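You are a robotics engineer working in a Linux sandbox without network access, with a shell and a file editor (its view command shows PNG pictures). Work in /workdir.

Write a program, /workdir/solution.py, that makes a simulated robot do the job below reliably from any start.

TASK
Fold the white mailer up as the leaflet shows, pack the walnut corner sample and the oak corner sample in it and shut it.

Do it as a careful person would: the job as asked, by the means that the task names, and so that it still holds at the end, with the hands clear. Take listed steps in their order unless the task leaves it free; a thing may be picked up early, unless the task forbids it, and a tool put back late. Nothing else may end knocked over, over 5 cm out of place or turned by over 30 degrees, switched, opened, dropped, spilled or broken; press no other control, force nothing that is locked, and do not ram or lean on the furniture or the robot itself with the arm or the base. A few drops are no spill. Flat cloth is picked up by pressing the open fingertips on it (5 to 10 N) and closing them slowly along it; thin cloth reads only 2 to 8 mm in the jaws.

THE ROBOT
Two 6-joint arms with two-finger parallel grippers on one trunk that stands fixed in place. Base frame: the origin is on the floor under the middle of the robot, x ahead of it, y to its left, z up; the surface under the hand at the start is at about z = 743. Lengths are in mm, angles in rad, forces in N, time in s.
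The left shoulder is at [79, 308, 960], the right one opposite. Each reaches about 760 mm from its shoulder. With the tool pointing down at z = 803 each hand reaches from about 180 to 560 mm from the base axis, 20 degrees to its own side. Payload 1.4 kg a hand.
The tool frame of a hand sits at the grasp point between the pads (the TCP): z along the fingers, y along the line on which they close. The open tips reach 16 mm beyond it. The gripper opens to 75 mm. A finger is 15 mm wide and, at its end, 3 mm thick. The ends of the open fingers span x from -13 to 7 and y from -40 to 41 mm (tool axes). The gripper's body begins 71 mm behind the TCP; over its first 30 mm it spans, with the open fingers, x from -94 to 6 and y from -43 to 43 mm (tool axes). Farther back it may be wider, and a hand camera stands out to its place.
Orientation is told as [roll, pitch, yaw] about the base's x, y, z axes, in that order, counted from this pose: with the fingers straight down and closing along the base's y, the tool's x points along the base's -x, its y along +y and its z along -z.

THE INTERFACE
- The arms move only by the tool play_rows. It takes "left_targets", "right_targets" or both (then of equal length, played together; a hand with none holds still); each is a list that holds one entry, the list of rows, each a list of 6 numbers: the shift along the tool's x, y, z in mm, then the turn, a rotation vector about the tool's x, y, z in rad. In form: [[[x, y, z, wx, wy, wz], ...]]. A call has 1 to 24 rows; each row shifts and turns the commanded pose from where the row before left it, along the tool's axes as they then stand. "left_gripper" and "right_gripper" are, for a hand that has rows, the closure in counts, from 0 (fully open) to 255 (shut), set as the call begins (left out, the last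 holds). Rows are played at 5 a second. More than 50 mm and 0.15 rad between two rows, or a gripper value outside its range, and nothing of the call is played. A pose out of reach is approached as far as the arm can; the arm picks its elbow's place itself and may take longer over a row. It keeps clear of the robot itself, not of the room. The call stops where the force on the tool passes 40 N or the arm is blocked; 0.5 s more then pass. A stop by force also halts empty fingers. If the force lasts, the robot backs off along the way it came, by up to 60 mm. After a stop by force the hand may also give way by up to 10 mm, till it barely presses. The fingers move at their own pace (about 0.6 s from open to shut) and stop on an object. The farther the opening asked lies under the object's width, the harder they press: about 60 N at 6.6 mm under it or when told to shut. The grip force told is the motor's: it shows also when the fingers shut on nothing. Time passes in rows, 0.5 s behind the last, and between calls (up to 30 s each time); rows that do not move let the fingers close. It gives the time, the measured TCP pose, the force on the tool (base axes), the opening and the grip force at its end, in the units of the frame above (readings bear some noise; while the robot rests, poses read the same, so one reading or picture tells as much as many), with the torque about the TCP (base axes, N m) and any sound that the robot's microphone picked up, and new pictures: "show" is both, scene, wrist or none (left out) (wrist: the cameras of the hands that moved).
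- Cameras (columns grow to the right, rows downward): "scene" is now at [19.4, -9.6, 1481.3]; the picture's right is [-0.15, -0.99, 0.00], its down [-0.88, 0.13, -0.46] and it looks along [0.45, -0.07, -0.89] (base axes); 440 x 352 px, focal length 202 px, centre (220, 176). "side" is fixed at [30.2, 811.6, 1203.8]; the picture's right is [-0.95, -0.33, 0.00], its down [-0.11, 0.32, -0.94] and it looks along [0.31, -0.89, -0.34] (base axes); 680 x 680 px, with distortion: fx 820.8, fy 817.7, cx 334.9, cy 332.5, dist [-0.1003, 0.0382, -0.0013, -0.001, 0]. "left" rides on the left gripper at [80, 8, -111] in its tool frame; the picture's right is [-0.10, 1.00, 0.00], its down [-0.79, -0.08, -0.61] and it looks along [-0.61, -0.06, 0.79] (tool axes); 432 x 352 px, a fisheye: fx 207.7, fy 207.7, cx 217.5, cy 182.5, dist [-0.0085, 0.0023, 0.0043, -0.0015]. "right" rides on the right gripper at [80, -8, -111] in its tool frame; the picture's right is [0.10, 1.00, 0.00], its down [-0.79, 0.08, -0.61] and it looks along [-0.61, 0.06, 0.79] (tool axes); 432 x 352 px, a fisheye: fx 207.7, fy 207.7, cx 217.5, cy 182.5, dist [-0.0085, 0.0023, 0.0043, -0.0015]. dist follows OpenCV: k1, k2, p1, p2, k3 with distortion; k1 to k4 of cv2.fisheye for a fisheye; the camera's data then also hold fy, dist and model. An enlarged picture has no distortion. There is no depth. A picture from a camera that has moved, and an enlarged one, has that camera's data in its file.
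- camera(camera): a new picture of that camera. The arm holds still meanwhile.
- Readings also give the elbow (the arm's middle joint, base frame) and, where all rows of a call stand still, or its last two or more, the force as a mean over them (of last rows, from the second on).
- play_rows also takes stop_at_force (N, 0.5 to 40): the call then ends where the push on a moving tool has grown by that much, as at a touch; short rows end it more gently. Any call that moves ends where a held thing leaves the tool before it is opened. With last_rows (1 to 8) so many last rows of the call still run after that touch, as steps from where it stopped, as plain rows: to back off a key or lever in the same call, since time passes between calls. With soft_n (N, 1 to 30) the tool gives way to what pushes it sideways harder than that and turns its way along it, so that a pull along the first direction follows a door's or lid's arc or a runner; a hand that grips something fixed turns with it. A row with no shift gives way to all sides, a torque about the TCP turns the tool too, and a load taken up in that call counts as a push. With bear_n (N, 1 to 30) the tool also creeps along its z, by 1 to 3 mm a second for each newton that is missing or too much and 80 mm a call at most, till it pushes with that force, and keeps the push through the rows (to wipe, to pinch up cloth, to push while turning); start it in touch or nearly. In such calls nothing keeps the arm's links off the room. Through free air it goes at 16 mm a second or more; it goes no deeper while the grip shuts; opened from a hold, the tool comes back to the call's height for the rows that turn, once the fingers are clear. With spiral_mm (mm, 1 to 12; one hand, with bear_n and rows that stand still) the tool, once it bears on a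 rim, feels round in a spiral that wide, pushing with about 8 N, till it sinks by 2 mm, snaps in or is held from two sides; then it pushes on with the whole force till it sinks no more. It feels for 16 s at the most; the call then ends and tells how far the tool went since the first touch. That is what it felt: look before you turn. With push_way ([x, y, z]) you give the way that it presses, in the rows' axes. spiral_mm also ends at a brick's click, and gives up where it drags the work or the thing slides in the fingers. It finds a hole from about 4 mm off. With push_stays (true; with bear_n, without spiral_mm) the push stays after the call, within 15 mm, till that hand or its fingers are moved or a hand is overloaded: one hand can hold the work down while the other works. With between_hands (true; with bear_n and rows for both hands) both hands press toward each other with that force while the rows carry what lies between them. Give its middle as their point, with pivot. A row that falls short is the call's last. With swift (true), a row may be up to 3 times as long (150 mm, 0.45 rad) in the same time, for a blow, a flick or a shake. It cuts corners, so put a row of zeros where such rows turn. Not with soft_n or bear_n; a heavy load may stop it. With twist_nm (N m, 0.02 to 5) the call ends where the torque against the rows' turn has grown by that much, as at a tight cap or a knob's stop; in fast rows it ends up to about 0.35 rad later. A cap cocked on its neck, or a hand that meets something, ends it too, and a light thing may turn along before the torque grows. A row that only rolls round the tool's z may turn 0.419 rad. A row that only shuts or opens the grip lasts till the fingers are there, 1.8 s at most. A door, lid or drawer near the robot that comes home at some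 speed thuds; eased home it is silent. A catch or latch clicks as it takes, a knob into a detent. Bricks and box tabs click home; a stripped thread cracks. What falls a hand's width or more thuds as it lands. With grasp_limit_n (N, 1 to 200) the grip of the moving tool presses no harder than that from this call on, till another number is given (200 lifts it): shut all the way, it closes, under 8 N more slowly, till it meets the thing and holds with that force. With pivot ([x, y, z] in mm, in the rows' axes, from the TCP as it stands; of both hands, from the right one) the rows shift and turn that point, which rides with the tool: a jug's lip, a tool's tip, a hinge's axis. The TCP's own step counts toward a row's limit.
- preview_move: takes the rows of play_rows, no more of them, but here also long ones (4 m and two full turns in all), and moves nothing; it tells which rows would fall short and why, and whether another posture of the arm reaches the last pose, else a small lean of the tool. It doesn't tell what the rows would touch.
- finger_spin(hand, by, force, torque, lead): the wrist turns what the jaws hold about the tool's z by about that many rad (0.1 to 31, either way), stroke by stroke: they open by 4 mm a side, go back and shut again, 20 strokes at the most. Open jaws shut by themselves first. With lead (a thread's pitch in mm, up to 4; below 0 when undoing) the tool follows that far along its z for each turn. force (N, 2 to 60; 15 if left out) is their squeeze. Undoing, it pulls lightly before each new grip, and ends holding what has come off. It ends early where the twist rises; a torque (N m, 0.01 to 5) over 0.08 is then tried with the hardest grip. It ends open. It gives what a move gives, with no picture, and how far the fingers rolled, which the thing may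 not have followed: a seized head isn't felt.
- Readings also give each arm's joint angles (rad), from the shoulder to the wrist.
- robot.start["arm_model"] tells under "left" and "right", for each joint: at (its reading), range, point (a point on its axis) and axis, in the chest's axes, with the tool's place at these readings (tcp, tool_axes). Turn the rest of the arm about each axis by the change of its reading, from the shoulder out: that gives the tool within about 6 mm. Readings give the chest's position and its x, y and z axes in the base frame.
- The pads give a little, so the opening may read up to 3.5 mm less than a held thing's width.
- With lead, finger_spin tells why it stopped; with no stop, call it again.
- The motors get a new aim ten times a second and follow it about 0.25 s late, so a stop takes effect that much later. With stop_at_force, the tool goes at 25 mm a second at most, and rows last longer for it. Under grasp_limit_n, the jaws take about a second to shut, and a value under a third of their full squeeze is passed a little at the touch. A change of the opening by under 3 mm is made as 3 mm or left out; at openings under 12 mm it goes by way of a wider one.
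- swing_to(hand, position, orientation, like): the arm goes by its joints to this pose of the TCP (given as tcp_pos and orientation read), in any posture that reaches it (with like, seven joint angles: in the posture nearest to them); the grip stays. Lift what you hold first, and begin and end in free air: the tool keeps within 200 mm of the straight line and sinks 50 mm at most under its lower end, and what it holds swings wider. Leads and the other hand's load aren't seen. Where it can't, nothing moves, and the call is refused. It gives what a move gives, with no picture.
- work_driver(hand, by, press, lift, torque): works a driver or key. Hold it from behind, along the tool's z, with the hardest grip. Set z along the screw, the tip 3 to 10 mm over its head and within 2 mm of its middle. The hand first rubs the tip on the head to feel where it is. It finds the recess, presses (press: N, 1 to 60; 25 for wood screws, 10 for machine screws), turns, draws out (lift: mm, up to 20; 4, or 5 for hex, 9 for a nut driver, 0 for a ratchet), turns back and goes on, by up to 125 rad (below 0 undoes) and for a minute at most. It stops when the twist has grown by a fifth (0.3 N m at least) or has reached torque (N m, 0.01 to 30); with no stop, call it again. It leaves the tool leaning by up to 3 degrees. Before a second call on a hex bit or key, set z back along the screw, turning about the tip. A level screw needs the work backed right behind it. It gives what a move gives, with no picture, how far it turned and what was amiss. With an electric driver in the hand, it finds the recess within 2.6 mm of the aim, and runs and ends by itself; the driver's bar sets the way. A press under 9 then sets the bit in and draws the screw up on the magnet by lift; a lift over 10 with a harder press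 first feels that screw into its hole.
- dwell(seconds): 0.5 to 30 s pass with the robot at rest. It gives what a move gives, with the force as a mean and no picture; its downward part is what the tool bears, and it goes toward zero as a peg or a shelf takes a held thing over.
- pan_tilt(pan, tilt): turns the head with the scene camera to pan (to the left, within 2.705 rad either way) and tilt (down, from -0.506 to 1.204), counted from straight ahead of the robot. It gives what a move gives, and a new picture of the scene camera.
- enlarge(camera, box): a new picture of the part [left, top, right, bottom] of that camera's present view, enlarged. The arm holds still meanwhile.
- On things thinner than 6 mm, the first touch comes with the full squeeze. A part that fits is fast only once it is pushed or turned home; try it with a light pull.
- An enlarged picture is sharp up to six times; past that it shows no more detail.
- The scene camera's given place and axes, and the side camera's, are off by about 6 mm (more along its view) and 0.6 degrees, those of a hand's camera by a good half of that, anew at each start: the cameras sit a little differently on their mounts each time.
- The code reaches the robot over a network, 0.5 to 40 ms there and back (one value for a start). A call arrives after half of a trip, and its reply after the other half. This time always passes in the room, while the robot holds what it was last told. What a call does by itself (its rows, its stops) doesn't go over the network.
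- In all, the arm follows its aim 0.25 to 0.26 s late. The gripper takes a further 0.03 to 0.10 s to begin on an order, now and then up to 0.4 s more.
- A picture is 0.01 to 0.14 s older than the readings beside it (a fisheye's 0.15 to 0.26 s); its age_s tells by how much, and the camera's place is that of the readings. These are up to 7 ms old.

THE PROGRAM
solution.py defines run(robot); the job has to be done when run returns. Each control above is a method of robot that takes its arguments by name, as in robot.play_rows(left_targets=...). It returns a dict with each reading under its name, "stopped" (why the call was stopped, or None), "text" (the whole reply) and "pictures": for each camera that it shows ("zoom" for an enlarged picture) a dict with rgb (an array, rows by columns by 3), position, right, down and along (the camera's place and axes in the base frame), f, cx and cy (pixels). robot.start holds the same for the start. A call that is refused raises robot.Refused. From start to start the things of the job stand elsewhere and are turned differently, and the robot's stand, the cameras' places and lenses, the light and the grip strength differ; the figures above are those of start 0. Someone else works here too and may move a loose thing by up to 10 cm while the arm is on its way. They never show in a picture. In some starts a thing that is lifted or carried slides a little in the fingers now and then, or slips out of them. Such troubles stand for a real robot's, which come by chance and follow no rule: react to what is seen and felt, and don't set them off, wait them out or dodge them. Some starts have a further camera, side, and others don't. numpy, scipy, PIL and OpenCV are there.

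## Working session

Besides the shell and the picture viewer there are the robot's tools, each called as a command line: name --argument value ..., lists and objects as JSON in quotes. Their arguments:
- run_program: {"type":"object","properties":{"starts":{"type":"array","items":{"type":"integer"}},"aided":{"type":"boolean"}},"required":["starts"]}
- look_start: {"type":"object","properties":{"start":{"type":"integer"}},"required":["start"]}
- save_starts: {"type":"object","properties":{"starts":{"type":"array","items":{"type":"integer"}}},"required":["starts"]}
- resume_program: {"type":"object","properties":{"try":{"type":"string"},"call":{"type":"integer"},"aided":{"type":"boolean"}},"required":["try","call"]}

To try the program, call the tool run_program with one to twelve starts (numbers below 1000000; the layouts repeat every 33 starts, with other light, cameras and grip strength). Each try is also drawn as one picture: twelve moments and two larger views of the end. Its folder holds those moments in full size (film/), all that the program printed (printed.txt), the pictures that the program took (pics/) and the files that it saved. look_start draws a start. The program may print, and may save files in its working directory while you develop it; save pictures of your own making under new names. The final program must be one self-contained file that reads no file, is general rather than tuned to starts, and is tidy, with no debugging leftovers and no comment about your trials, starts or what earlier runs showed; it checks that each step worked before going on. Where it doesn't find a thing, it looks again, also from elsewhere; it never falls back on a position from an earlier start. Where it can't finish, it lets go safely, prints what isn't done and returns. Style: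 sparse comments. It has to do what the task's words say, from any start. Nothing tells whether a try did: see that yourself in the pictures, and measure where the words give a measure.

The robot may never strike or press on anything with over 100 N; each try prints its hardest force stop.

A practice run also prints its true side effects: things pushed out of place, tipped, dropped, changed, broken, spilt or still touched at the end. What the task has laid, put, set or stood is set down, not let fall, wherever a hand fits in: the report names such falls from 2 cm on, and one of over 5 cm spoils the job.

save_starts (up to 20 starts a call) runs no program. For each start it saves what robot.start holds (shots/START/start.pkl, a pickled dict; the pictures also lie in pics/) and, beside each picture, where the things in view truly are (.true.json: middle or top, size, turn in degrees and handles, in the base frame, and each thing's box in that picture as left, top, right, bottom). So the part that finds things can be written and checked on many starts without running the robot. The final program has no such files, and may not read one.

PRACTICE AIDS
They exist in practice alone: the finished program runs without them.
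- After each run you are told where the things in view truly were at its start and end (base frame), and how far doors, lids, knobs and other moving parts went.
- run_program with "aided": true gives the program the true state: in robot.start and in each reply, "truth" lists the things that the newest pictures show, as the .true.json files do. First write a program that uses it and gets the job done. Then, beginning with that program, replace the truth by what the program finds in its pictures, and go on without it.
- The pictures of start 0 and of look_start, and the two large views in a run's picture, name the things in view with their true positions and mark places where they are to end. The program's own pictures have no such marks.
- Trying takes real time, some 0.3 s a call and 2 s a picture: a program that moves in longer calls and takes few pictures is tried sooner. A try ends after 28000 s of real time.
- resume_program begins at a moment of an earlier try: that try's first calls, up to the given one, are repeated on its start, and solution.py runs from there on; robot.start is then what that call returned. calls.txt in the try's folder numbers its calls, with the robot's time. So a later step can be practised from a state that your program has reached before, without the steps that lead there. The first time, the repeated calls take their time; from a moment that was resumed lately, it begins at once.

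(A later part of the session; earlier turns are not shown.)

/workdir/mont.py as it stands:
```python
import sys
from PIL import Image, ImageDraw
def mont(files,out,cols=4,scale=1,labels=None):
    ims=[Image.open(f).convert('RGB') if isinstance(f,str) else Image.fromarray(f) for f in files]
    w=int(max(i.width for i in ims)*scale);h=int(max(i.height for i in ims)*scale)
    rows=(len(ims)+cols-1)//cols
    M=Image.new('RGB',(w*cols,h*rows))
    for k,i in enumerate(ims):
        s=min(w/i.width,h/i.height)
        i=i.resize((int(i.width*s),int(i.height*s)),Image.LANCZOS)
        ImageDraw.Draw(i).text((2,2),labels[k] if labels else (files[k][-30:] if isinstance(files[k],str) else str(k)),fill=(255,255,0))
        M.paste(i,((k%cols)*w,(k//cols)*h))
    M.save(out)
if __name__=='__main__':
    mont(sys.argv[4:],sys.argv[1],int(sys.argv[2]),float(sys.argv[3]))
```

```bash
cd /workdir; ls -R runs/003_start1; cat runs/003_start1/calls.txt; head -c 6000 runs/003_start1/printed.txt; P=runs/003_start1/pics; python3 mont.py m.png 2 2 $(ls $P/*zoom*.png | sed -n 2,5p);  python3 mont.py m2.png 2 2 $(ls $P/*zoom*.png | sed -n 6,9p)
```

```text
runs/003_start1:
calls.txt
film
film.png
pics
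printed.txt
solution.py

runs/003_start1/film:
00_0s.png
01_0s.png
02_0s.png
03_0s.png
04_0s.png
05_0s.png
06_0s.png
07_0s.png
08_0s.png
09_0s.png
10_0s.png
11_0s.png

runs/003_start1/pics:
000_left.json
000_left.png
000_right.json
000_right.png
000_scene.json
000_scene.png
000_side.json
000_side.png
001_zoom.json
001_zoom.png
002_zoom.json
002_zoom.png
003_zoom.json
003_zoom.png
004_zoom.json
004_zoom.png
005_zoom.json
005_zoom.png
006_zoom.json
006_zoom.png
007_zoom.json
007_zoom.png
008_zoom.json
008_zoom.png
009_zoom.json
009_zoom.png
1 0.1 s enlarge
2 0.1 s enlarge
3 0.1 s enlarge
4 0.1 s enlarge
5 0.1 s enlarge
6 0.2 s enlarge
7 0.2 s enlarge
8 0.2 s enlarge
9 0.2 s enlarge
[{'name': 'white mailer', 'centre': [389.0, 83.0, 760.0], 'size': [216.0, 133.0, 3.0], 'yaw': -73.0, 'tilt': 0, 'foot_top_z': [758.0, 761.0]}, {'name': 'walnut corner sample', 'centre': [482.0, 456.0, 768.0], 'size': [80.0, 80.0, 20.0], 'yaw': 146.0, 'tilt': 0, 'foot_top_z': [758.0, 778.0]}, {'name': 'white mailer inside', 'top': [393.0, 84.0, 761.0], 'size': [172.0, 106.0], 'yaw': -73.0}, {'name': 'oak corner sample', 'centre': [506.0, -196.0, 768.0], 'size': [80.0, 80.0, 20.0], 'yaw': 76.0, 'tilt': 0, 'foot_top_z': [758.0, 778.0]}, {'name': 'shirt mount', 'centre': [212.0, 703.0, 757.0], 'size': [252.0, 292.0, 16.0], 'yaw': -76.0, 'tilt': 0, 'foot_top_z': [749.0, 765.0]}, {'name': 'white mailer left inner wall', 'centre': [329.0, 283.0, 760.0], 'handles': [[323.0, 305.0, 760.0]], 'moves': 'turns', 'axis': [0.96, 0.29, 0.0], 'pivot': [338.0, 253.0, 760.0], 'now': -0.0, 'shut_open': [90.0, 0.0]}, {'name': 'white mailer left wall top', 'centre': [339.0, 250.0, 760.0], 'moves': 'turns', 'axis': [0.96, 0.29, 0.0], 'pivot': [340.0, 247.0, 760.0], 'now': -0.0, 'shut_open': [90.0, 0.0]}, {'name': 'white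 mailer left outer wall', 'centre': [349.0, 217.0, 760.0], 'moves': 'turns', 'axis': [0.96, 0.29, 0.0], 'pivot': [358.0, 186.0, 760.0], 'now': 0.0, 'shut_open': [90.0, 0.0]}, {'name': 'white mailer left front ear', 'centre': [258.0, 184.0, 760.0], 'handles': [[255.0, 209.0, 760.0]], 'moves': 'turns', 'axis': [0.96, 0.29, 0.0], 'pivot': [264.0, 155.0, 760.0], 'now': -0.0, 'shut_open': [90.0, 0.0]}, {'name': 'white mailer left back ear', 'centre': [443.0, 239.0, 760.0], 'handles': [[432.0, 262.0, 760.0]], 'moves': 'turns', 'axis': [0.96, 0.29, 0.0], 'pivot': [454.0, 211.0, 760.0], 'now': 0.0, 'shut_open': [90.0, 0.0]}, {'name': 'white mailer right inner wall', 'centre': [449.0, -118.0, 760.0], 'handles': [[455.0, -140.0, 760.0]], 'moves': 'turns', 'axis': [-0.96, -0.29, 0.0], 'pivot': [440.0, -88.0, 760.0], 'now': -0.0, 'shut_open': [90.0, 0.0]}, {'name': 'white mailer right front ear', 'centre': [335.0, -74.0, 760.0], 'handles': [[346.0, -97.0, 760.0]], 'moves': 'turns', 'axis': [-0.96, -0.29, 0.0], 'pivot': [324.0, -46.0, 760.0], 'now': -0.0, 'shut_open': [90.0, 0.0]}, {'name': 'white mailer right wall top', 'centre': [439.0, -85.0, 760.0], 'moves': 'turns', 'axis': [-0.96, -0.29, 0.0], 'pivot': [438.0, -82.0, 760.0], 'now': -0.0, 'shut_open': [90.0, 0.0]}]
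{'stopped': None, 'text': '5.50 times; it has an f, cx and cy of its own', '5.50 times; it has an f, cx and cy of its own': '', 'truth': [{'name': 'white mailer', 'centre': [389.0, 83.0, 760.0], 'size': [216.0, 133.0, 3.0], 'yaw': -73.0, 'tilt': 0, 'foot_top_z': [758.0, 761.0]}, {'name': 'walnut corner sample', 'centre': [482.0, 456.0, 768.0], 'size': [80.0, 80.0, 20.0], 'yaw': 146.0, 'tilt': 0, 'foot_top_z': [758.0, 778.0]}, {'name': 'white mailer inside', 'top': [393.0, 84.0, 761.0], 'size': [172.0, 106.0], 'yaw': -73.0}, {'name': 'oak corner sample', 'centre': [506.0, -196.0, 768.0], 'size': [80.0, 80.0, 20.0], 'yaw': 76.0, 'tilt': 0, 'foot_top_z': [758.0, 778.0]}, {'name': 'shirt mount', 'centre': [212.0, 703.0, 757.0], 'size': [252.0, 292.0, 16.0], 'yaw': -76.0, 'tilt': 0, 'foot_top_z': [749.0, 765.0]}, {'name': 'white mailer left inner wall', 'centre': [329.0, 283.0, 760.0], 'handles': [[323.0, 305.0, 760.0]], 'moves': 'turns', 'axis': [0.96, 0.29, 0.0], 'pivot': [338.0, 253.0, 760.0], 'now': -0.0, 'shut_open': [90.0, 0.0]}, {'name': 'white mailer left wall top', 'centre': [339.0, 250.0, 760.0], 'moves': 'turns', 'axis': [0.96, 0.29, 0.0], 'pivot': [340.0, 247.0, 760.0], 'now': -0.0, 'shut_open': [90.0, 0.0]}, {'name': 'white mailer left outer wall', 'centre': [349.0, 217.0, 760.0], 'moves': 'turns', 'axis': [0.96, 0.29, 0.0], 'pivot': [358.0, 186.0, 760.0], 'now': 0.0, 'shut_open': [90.0, 0.0]}, {'name': 'white mailer left front ear', 'centre': [258.0, 184.0, 760.0], 'handles': [[255.0, 209.0, 760.0]], 'moves': 'turns', 'axis': [0.96, 0.29, 0.0], 'pivot': [264.0, 155.0, 760.0], 'now': -0.0, 'shut_open': [90.0, 0.0]}, {'name': 'white mailer left back ear', 'centre': [443.0, 239.0, 760.0], 'handles': [[432.0, 262.0, 760.0]], 'moves': 'turns', 'axis': [0.96, 0.29, 0.0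], 'pivot': [454.0, 211.0, 760.0], 'now': 0.0, 'shut_open': [90.0, 0.0]}, {'name': 'white mailer right inner wall', 'centre': [449.0, -118.0, 760.0], 'handles': [[455.0, -140.0, 760.0]], 'moves': 'turns', 'axis': [-0.96, -0.29, 0.0], 'pivot': [440.0, -88.0, 760.0], 'now': -0.0, 'shut_open': [90.0, 0.0]}, {'name': 'white mailer right front ear', 'centre': [335.0, -74.0, 760.0], 'handles': [[346.0, -97.0, 760.0]], 'moves': 'turns', 'axis': [-0.96, -0.29, 0.0], 'pivot': [324.0, -46.0, 760.0], 'now': -0.0, 'shut_open': [90.0, 0.0]}, {'name': 'white mailer right wall top', 'centre': [439.0, -85.0, 760.0], 'moves': 'turns', 'axis': [-0.96, -0.29, 0.0], 'pivot': [438.0, -82.0, 760.0], 'now': -0.0, 'shut_open': [90.0, 0.0]}], 'pictures': {'zoom': {'position': array([  21.3,    7.2, 1482.6]), 'right': array([ 0.1066, -0.9943,  0.    ]), 'down': array([-0.8742, -0.0937, -0.4764]), 'along': array([ 0.4737,  0.0508, -0.8792]), 'f': 1232.5, 'cx': 275.0, 'cy': 374.0, 'age_s': 0.032, 'rgb': array([[[ 90,  71,  50],
        [ 85,  67,  49],
        [ 81,  65,  46],
        ...,
        [144, 125, 110],
        [145, 128, 108],
        [148, 134, 112]],

       [[ 86,  71,  48],
        [ 82,  66,  47],
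        [ 81,  67,  48],
        ...,
        [142, 126, 109],
        [142, 127, 108],
        [143, 130, 108]],

       [[ 87,  71,  48],
        [ 82,  67,  48],
        [ 83,  67,  48],
        ...,
        [138, 126, 107],
        [139, 125, 108],
        [146, 131, 111]],

       ...,

       [[180, 164, 149],
        [176, 161, 143],
        [175, 160, 143],
        ...,
        [189, 174, 159],
        [182, 170, 154],
        [182, 170, 154]],

       [[178, 161, 147],
        [173, 158, 142],
        [178, 160, 146],
        ...,
        [192, 176, 162],
        [185, 172, 157],
    
```

View /workdir/m.png

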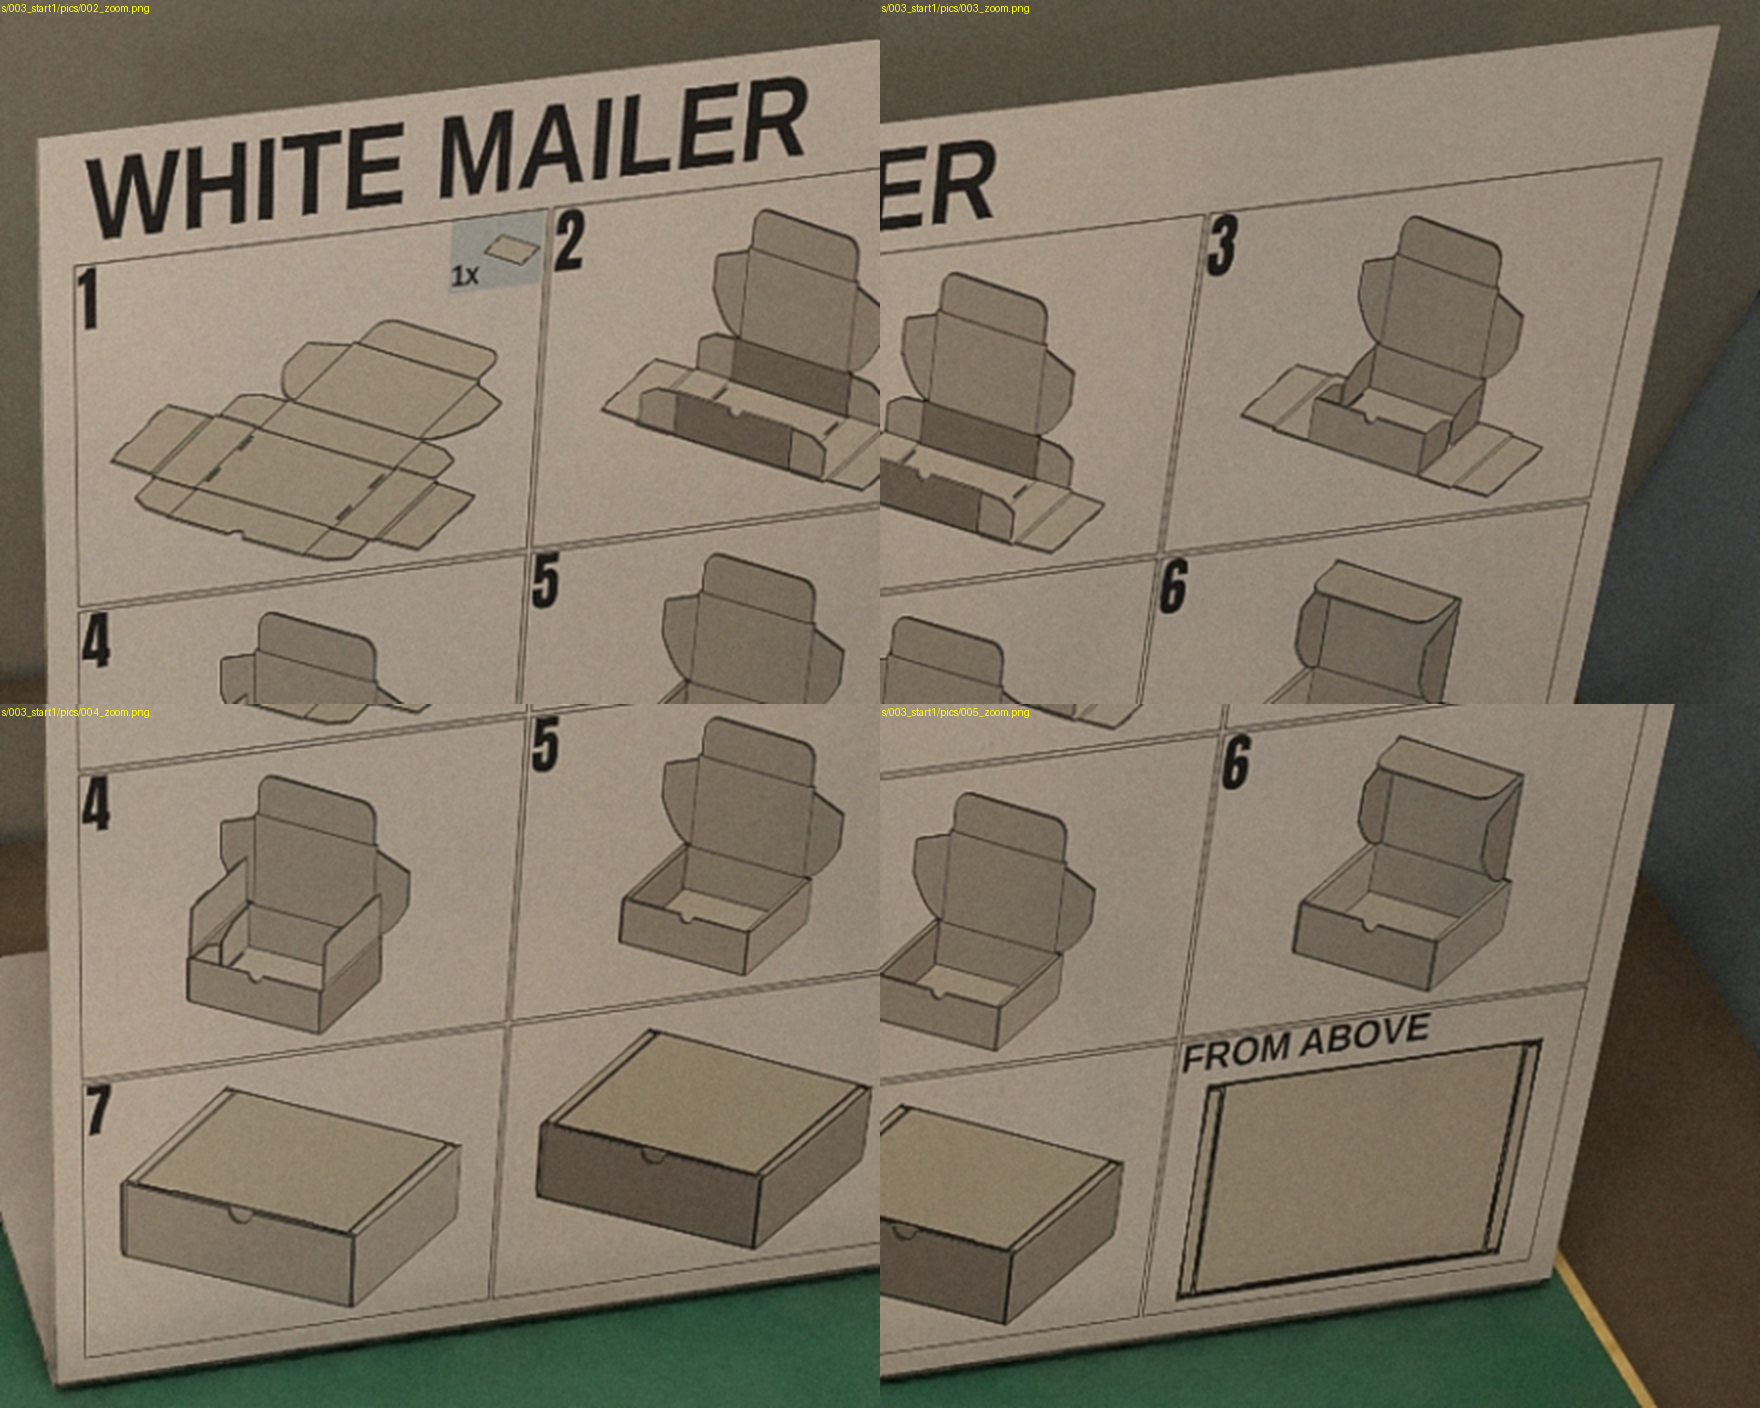

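View /workdir/m2.png

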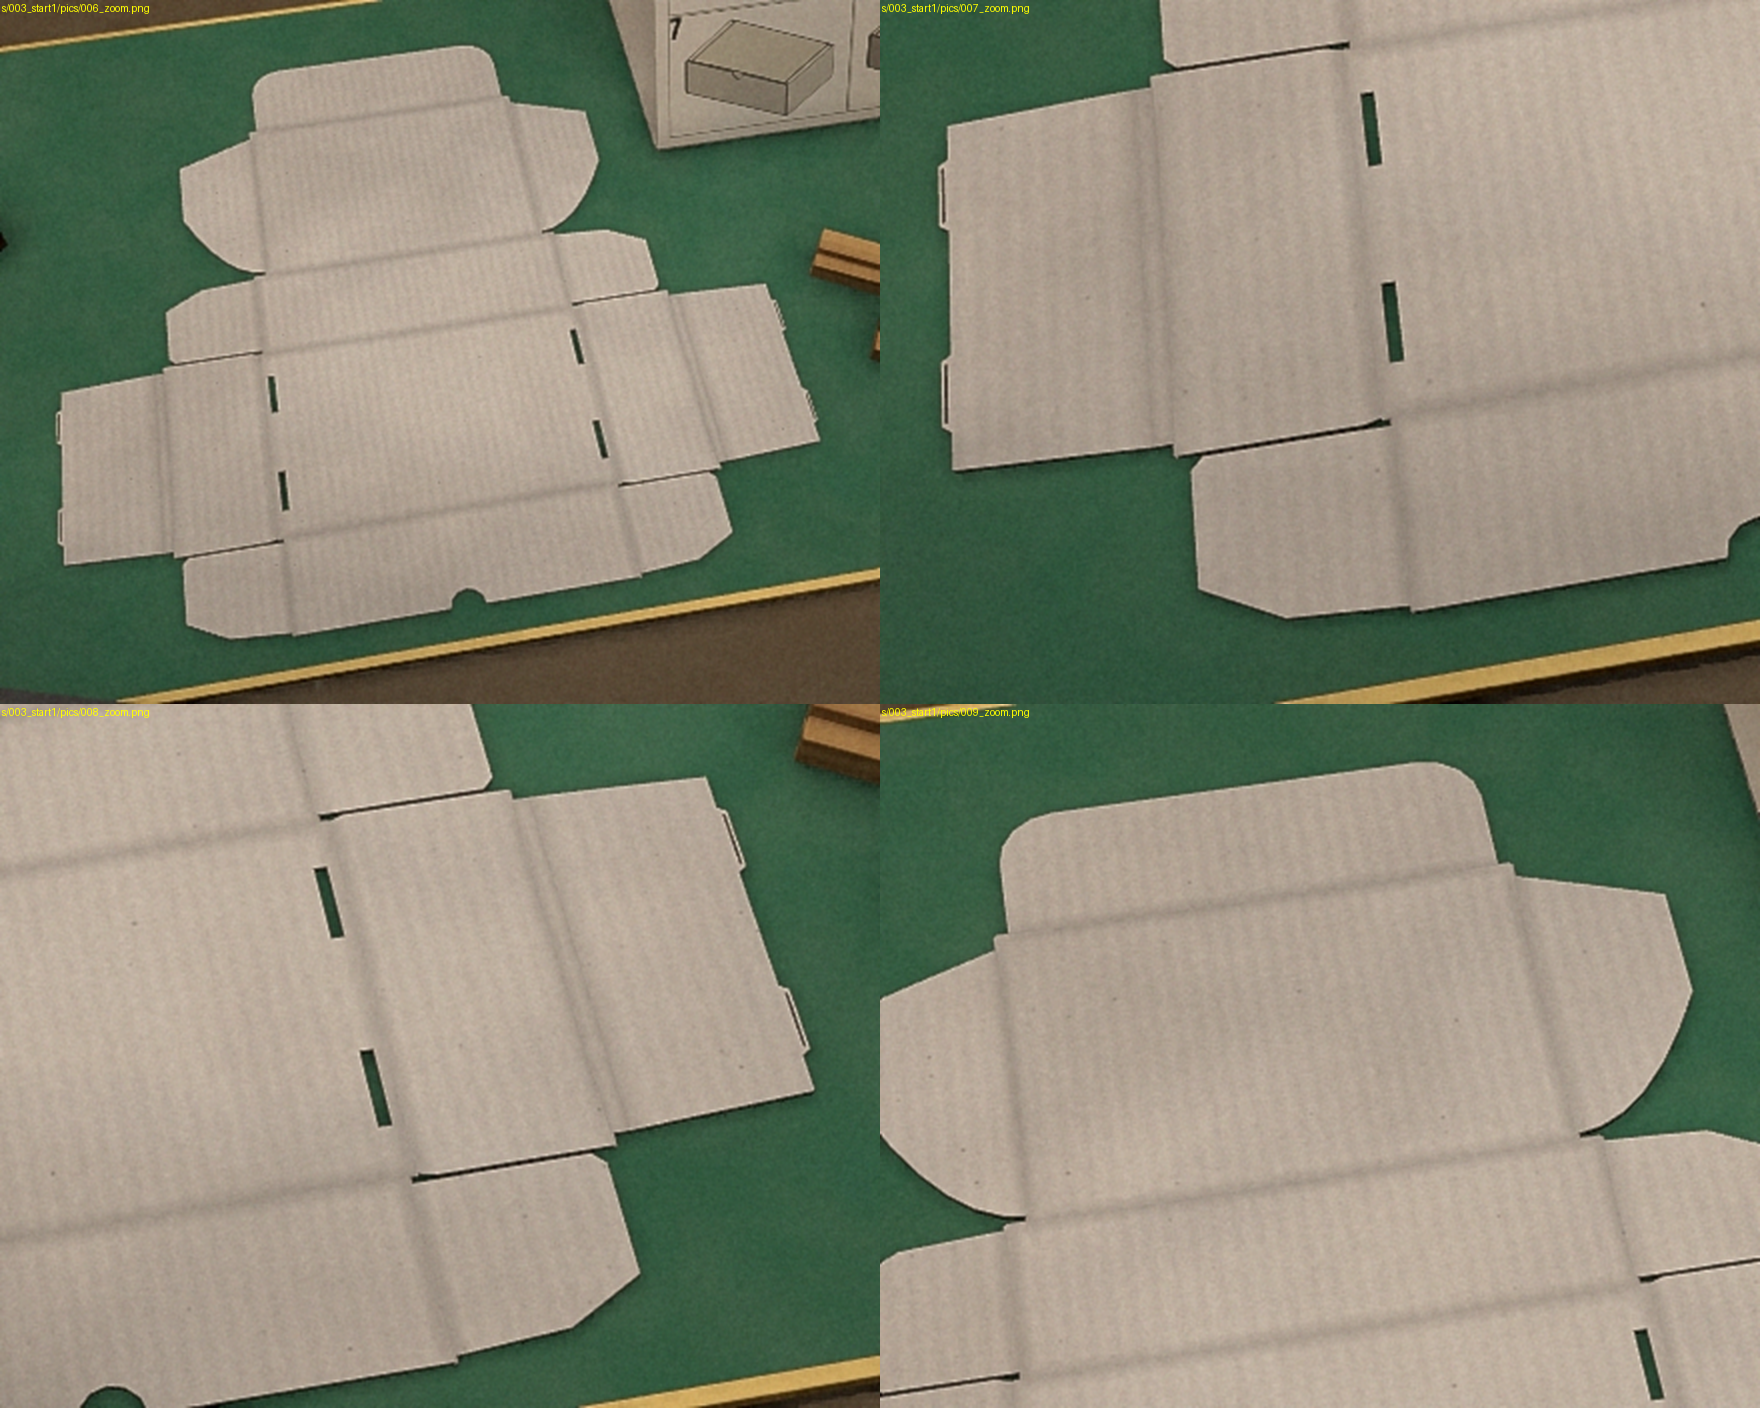

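```bash
cd /workdir; cat > t1.py <<'E'
import pickle, json, numpy as np, glob, os
acc={}
for i in sorted(int(x) for x in os.listdir('shots')):
    th={}
    for f in glob.glob(f'shots/{i}/pics/*.true.json'):
        for t in json.load(open(f))['things']: th[t['name']]=t
    m=th['white mailer']; a=np.radians(m['yaw']+90)
    R=np.array([[np.cos(a),np.sin(a),0],[-np.sin(a),np.cos(a),0],[0,0,1]])
    g=lambda n:(th[n]['centre'],th[n]['yaw']) if n in th else None
    loc=lambda n:(R@(np.array(th[n]['centre'])-m['centre']))[:2].round() if n in th else None
    print(i,m['centre'],m['yaw']+90,m['size'],m['tilt'],'W',g('walnut corner sample'),'O',g('oak corner sample'),'loc',loc('walnut corner sample'),loc('oak corner sample'),loc('packing work board'),loc('mailer leaflet'), max(abs(t.get('now',0)) for t in th.values()))
    for n,t in th.items():
        if 'moves' in t:
            acc.setdefault(n,[]).append(np.r_[R@(np.array(t['centre'])-m['centre']),R@(np.array(t['pivot'])-m['centre']),R@(np.array(t.get('handles',[m['centre']])[0])-m['centre']),t['shut_open']])
        else: acc.setdefault(n,[]).append(np.r_[R@(np.array(t.get('centre',t.get('top')))-m['centre']),t['size']])
np.set_printoptions(suppress=True,linewidth=200)
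for n in sorted(acc): print(n,len(acc[n]),np.mean(acc[n],0).round(1))
E
python3 t1.py; python3 mont.py m.png 4 1 shots/{13,14,47,17,18,20,21,22,23,24,25,26,27,28,29,30}/pics/000_scene.png
```

```text
0 [316.0, -66.0, 754.0] 9.0 [216.0, 133.0, 3.0] 0 W ([552.0, 163.0, 762.0], -167.0) O ([503.0, -417.0, 762.0], 8.0) loc [269. 189.] [ 130. -376.] [ 115. -101.] None 0
1 [389.0, 83.0, 760.0] 17.0 [216.0, 133.0, 3.0] 0 W ([482.0, 456.0, 768.0], 146.0) O ([506.0, -196.0, 768.0], 76.0) loc [198. 330.] [  30. -301.] None None 0
2 [434.0, -111.0, 746.0] -11.0 [216.0, 133.0, 3.0] 0 W ([643.0, 77.0, 755.0], 129.0) O ([422.0, -443.0, 755.0], -79.0) loc [169. 224.] [  52. -328.] [ 114. -101.] None 0
3 [444.0, -123.0, 746.0] -5.0 [216.0, 133.0, 3.0] 0 W ([709.0, 222.0, 754.0], -22.0) O ([451.0, -505.0, 754.0], -139.0) loc [234. 367.] [  40. -380.] [ 115. -100.] None 0
4 [352.0, -75.0, 760.0] -17.0 [216.0, 133.0, 3.0] 0 W ([695.0, 169.0, 768.0], -17.0) O ([309.0, -437.0, 768.0], 110.0) loc [257. 334.] [  65. -359.] [ 115. -101.] [ 282. -406.] 0
5 [391.0, 1.0, 749.0] 13.0 [216.0, 133.0, 3.0] 0 W ([500.0, 333.0, 757.0], 121.0) O ([569.0, -392.0, 757.0], -119.0) loc [181. 299.] [  85. -423.] [ 115. -101.] None 0
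6 [435.0, 68.0, 758.0] 12.0 [216.0, 133.0, 3.0] 0 W ([651.0, 472.0, 767.0], -16.0) O ([603.0, -327.0, 767.0], -133.0) loc [295. 350.] [  82. -421.] None None 0
7 [386.0, -154.0, 747.0] 12.0 [216.0, 133.0, 3.0] 0 W ([641.0, 115.0, 756.0], 86.0) O ([400.0, -482.0, 756.0], 31.0) loc [305. 210.] [ -55. -324.] [  50. -129.] [ 124. -470.] 0
8 [394.0, -156.0, 742.0] -11.0 [216.0, 133.0, 3.0] 0 W ([677.0, 39.0, 750.0], 31.0) O ([368.0, -464.0, 750.0], 120.0) loc [241. 245.] [  33. -307.] [ 114. -100.] None 0
9 [387.0, -180.0, 744.0] -17.0 [216.0, 133.0, 3.0] 0 W ([680.0, -23.0, 753.0], -30.0) O ([428.0, -482.0, 753.0], 68.0) loc [234. 236.] [ 128. -277.] [ 115. -100.] None 0
10 [348.0, -16.0, 741.0] 6.0 [216.0, 133.0, 3.0] 0 W ([459.0, 368.0, 749.0], 32.0) O ([498.0, -380.0, 749.0], -148.0) loc [151. 370.] [ 111. -378.] None None 0
11 [345.0, -38.0, 751.0] -5.0 [216.0, 133.0, 3.0] 0 W ([519.0, 238.0, 759.0], -71.0) O ([381.0, -440.0, 759.0], -103.0) loc [149. 290.] [  71. -397.] [ 115. -100.] None 0
12 [361.0, -44.0, 757.0] -9.0 [216.0, 133.0, 3.0] 0 W ([703.0, 227.0, 765.0], 133.0) O ([362.0, -364.0, 765.0], -70.0) loc [295. 321.] [  51. -316.] [ 115. -101.] None 0
13 [356.0, -58.0, 760.0] 3.0 [216.0, 133.0, 3.0] 0 W ([615.0, 225.0, 769.0], 23.0) O ([417.0, -401.0, 769.0], -123.0) loc [273. 269.] [  43. -346.] None [ 287. -403.] 0
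14 [509.0, -100.0, 749.0] 227.0 [216.0, 133.0, 3.0] 0 W ([743.0, 106.0, 757.0], -171.0) O ([358.0, -462.0, 757.0], 102.0) loc [-310.   31.] [368. 136.] [123.  76.] None 0
15 [369.0, 23.0, 748.0] 2.0 [216.0, 133.0, 3.0] 0 W ([553.0, 374.0, 757.0], -133.0) O ([460.0, -357.0, 757.0], 8.0) loc [196. 344.] [  78. -383.] None None 0
16 [332.0, 10.0, 750.0] 16.0 [216.0, 133.0, 3.0] 0 W ([512.0, 373.0, 759.0], 2.0) O ([510.0, -295.0, 759.0], 146.0) loc [273. 299.] [  87. -342.] [ 115. -101.] None 0
17 [315.0, -117.0, 750.0] -8.0 [216.0, 133.0, 3.0] 0 W ([472.0, 144.0, 759.0], 0.0) O ([357.0, -484.0, 759.0], -166.0) loc [119. 280.] [  93. -358.] [ 115. -100.] None 0
18 [309.0, -37.0, 741.0] 5.0 [216.0, 133.0, 3.0] 0 W ([477.0, 228.0, 749.0], -160.0) O ([371.0, -387.0, 749.0], -81.0) loc [190. 249.] [  31. -354.] [ 115. -100.] None 0
19 [346.0, 83.0, 746.0] 9.0 [216.0, 133.0, 3.0] 0 W ([447.0, 436.0, 754.0], 119.0) O ([484.0, -266.0, 754.0], -152.0) loc [155. 333.] [  82. -366.] None None 0
20 [378.0, -17.0, 757.0] 4.0 [216.0, 133.0, 3.0] 0 W ([611.0, 223.0, 766.0], 110.0) O ([515.0, -260.0, 766.0], -2.0) loc [249. 223.] [ 120. -252.] None [ 281. -406.] 0
21 [437.0, 242.0, 757.0] 41.0 [216.0, 133.0, 3.0] 0 W ([477.0, 590.0, 765.0], 65.0) O ([615.0, -68.0, 765.0], -18.0) loc [258. 236.] [ -69. -351.] None None 0
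22 [394.0, 32.0, 758.0] 9.0 [216.0, 133.0, 3.0] 0 W ([514.0, 326.0, 766.0], -88.0) O ([520.0, -260.0, 766.0], -50.0) loc [165. 272.] [  79. -308.] [ 115. -100.] None 0
23 [437.0, -105.0, 749.0] 106.0 [216.0, 133.0, 3.0] 0 W ([615.0, 252.0, 757.0], -164.0) O ([455.0, -456.0, 757.0], -176.0) loc [ 294. -270.] [-342.   79.] [-58.   0.] None 0
24 [368.0, 28.0, 743.0] -2.0 [216.0, 133.0, 3.0] 0 W ([616.0, 263.0, 751.0], -30.0) O ([377.0, -318.0, 751.0], -134.0) loc [240. 244.] [  21. -345.] None [ 285. -404.] 0
25 [354.0, 100.0, 750.0] 14.0 [216.0, 133.0, 3.0] 0 W ([562.0, 389.0, 759.0], 82.0) O ([475.0, -172.0, 759.0], 80.0) loc [272. 230.] [  52. -293.] None None 0
26 [314.0, 41.0, 759.0] 2.0 [216.0, 133.0, 3.0] 0 W ([522.0, 272.0, 768.0], 175.0) O ([395.0, -265.0, 768.0], 57.0) loc [216. 224.] [  70. -309.] [116. -99.] None 0
27 [356.0, -41.0, 752.0] 0.0 [216.0, 133.0, 3.0] 0 W ([670.0, 195.0, 761.0], -69.0) O ([292.0, -321.0, 761.0], 17.0) loc [314. 236.] [ -64. -280.] [  52. -117.] [ 159. -449.] 0
28 [327.0, -42.0, 742.0] 7.0 [216.0, 133.0, 3.0] 0 W ([525.0, 245.0, 751.0], -42.0) O ([388.0, -351.0, 751.0], -149.0) loc [232. 261.] [  23. -314.] [ 116. -100.] None 0
29 [360.0, -127.0, 745.0] -5.0 [216.0, 133.0, 3.0] 0 W ([583.0, 202.0, 754.0], -33.0) O ([458.0, -401.0, 754.0], 82.0) loc [193. 347.] [ 122. -264.] None [ 282. -406.] 0
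30 [335.0, -175.0, 742.0] -15.0 [216.0, 133.0, 3.0] 0 W ([568.0, 38.0, 750.0], 59.0) O ([375.0, -467.0, 750.0], 170.0) loc [170. 266.] [ 114. -272.] [116. -99.] [ 284. -404.] 0
31 [419.0, 62.0, 746.0] 11.0 [216.0, 133.0, 3.0] 0 W ([711.0, 356.0, 755.0], 17.0) O ([447.0, -348.0, 755.0], -137.0) loc [343. 233.] [ -51. -408.] [  59. -121.] None 0
32 [311.0, -15.0, 747.0] 0.0 [216.0, 133.0, 3.0] 0 W ([554.0, 204.0, 756.0], 0.0) O ([440.0, -424.0, 756.0], -88.0) loc [243. 219.] [ 129. -409.] [ 115. -100.] None 0
33 [316.0, -66.0, 758.0] 9.0 [216.0, 133.0, 3.0] 0 W ([552.0, 163.0, 767.0], -167.0) O ([503.0, -417.0, 767.0], 8.0) loc [269. 189.] [ 130. -376.] None None 0
34 [389.0, 83.0, 753.0] 17.0 [216.0, 133.0, 3.0] 0 W ([482.0, 456.0, 761.0], 146.0) O ([506.0, -196.0, 761.0], 76.0) loc [198. 330.] [  30. -301.] [ 115. -101.] None 0
47 [509.0, -100.0, 758.0] 227.0 [216.0, 133.0, 3.0] 0 W ([743.0, 106.0, 767.0], -171.0) O ([358.0, -462.0, 767.0], 102.0) loc [-310.   31.] [368. 136.] [123.  76.] None 0
mailer leaflet 8 [ 248.2 -418.5  131.2  420.   193.   265. ]
oak corner sample 36 [  64.9 -301.8    8.5   80.    80.    20. ]
packing work board 24 [ 100.8  -84.2   -6.  1060.   540.     9. ]
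shirt chart 3 [365.3 675.  122.  420.  193.  265. ]
shirt mount 24 [ -0.3 539.2  -2.5 252.  292.   16. ]
walnut corner sample 36 [200.6 245.6   8.5  80.   80.   20. ]
white mailer 36 [  0.   0.   0. 216. 133.   3.]
white mailer back wall 24 [98.2 -0.1  0.  66.5 -0.   0.   0.   0.   0.  90.   0. ]
white mailer front wall 24 [-97.8   0.    0.  -66.4  -0.    0.    0.    0.    0.   90.    0. ]
white mailer inside 36 [  4.   -0.1   1.5 172.  106. ]
white mailer left back ear 18 [ 96.9 134.6   0.   98.8 104.5   0.   92.7 159.2   0.   90.    0. ]
white mailer left front ear 27 [-96.5 134.9   0.  -98.5 105.    0.  -92.5 159.6   0.   90.    0. ]
white mailer left inner wall 26 [  0.3 209.    0.    0.2 178.    0.    0.3 232.2   0.   90.    0. ]
white mailer left lid wing 10 [196.2 120.1   0.  192.9  96.6   0.  210.6 142.4   0.   90.    0. ]
white mailer left outer wall 26 [  0.2 140.    0.    0.2 108.1   0.    0.    0.    0.   90.    0. ]
white mailer left wall top 23 [  0.2 174.7   0.    0.3 171.2   0.    0.    0.    0.   90.    0. ]
white mailer lid 13 [194.4  -0.2   0.  129.5  -0.3   0.    0.    0.    0.   90.    0. ]
white mailer right back ear 24 [  96.6 -134.9    0.    98.6 -105.1    0.    92.6 -159.5    0.    90.     0. ]
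white mailer right front ear 33 [ -96.9 -134.7    0.   -98.8 -104.8    0.   -92.7 -159.4    0.    90.     0. ]
white mailer right inner wall 31 [  -0.1 -209.2    0.    -0.1 -178.1    0.    -0.2 -232.5    0.    90.     0. ]
white mailer right lid wing 15 [ 195.7 -121.     0.   192.6  -97.3    0.   210.1 -143.5    0.    90.     0. ]
white mailer right outer wall 33 [  -0.1 -140.1    0.    -0.1 -108.3    0.     0.     0.     0.    90.     0. ]
white mailer right wall top 30 [  -0.2 -174.9    0.    -0.2 -171.5    0.     0.     0.     0.    90.     0. ]
white mailer tuck flap 3 [286.8  -2.3   0.  258.8  -1.8   0.  307.1  -2.1   0.   90.    0. ]
```

View /workdir/m.png

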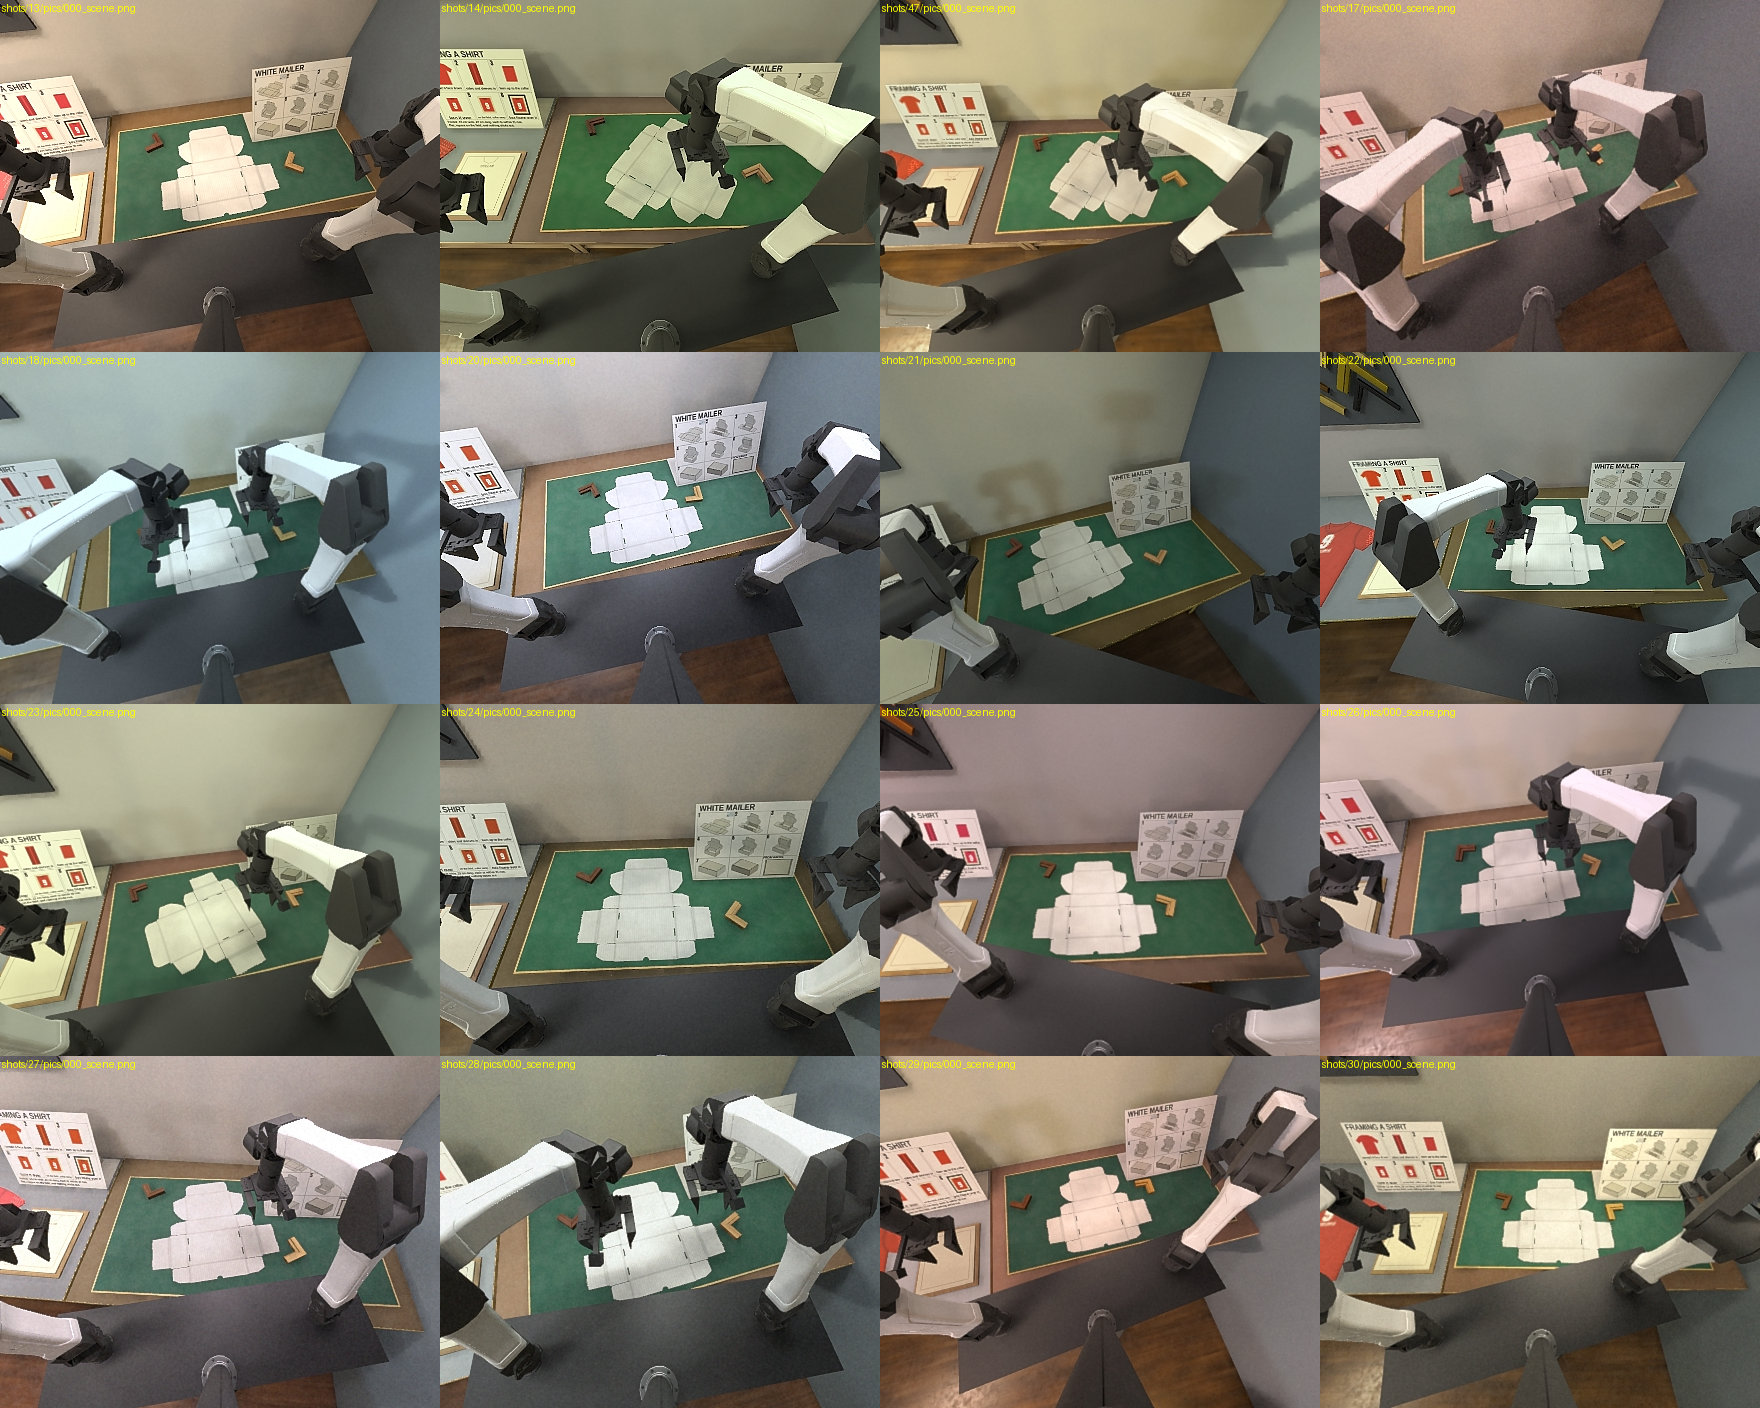

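```bash
cd /workdir
cat > t2.py <<'E'
from PIL import Image
import numpy as np
from mont import mont
ims=[np.array(Image.open(f'shots/{i}/pics/000_side.png').convert('RGB')) for i in [0,1,5,10,17,22]]
mont(ims,'m.png',3,1)
E
python3 t2.py
```

```text
(no output)
```

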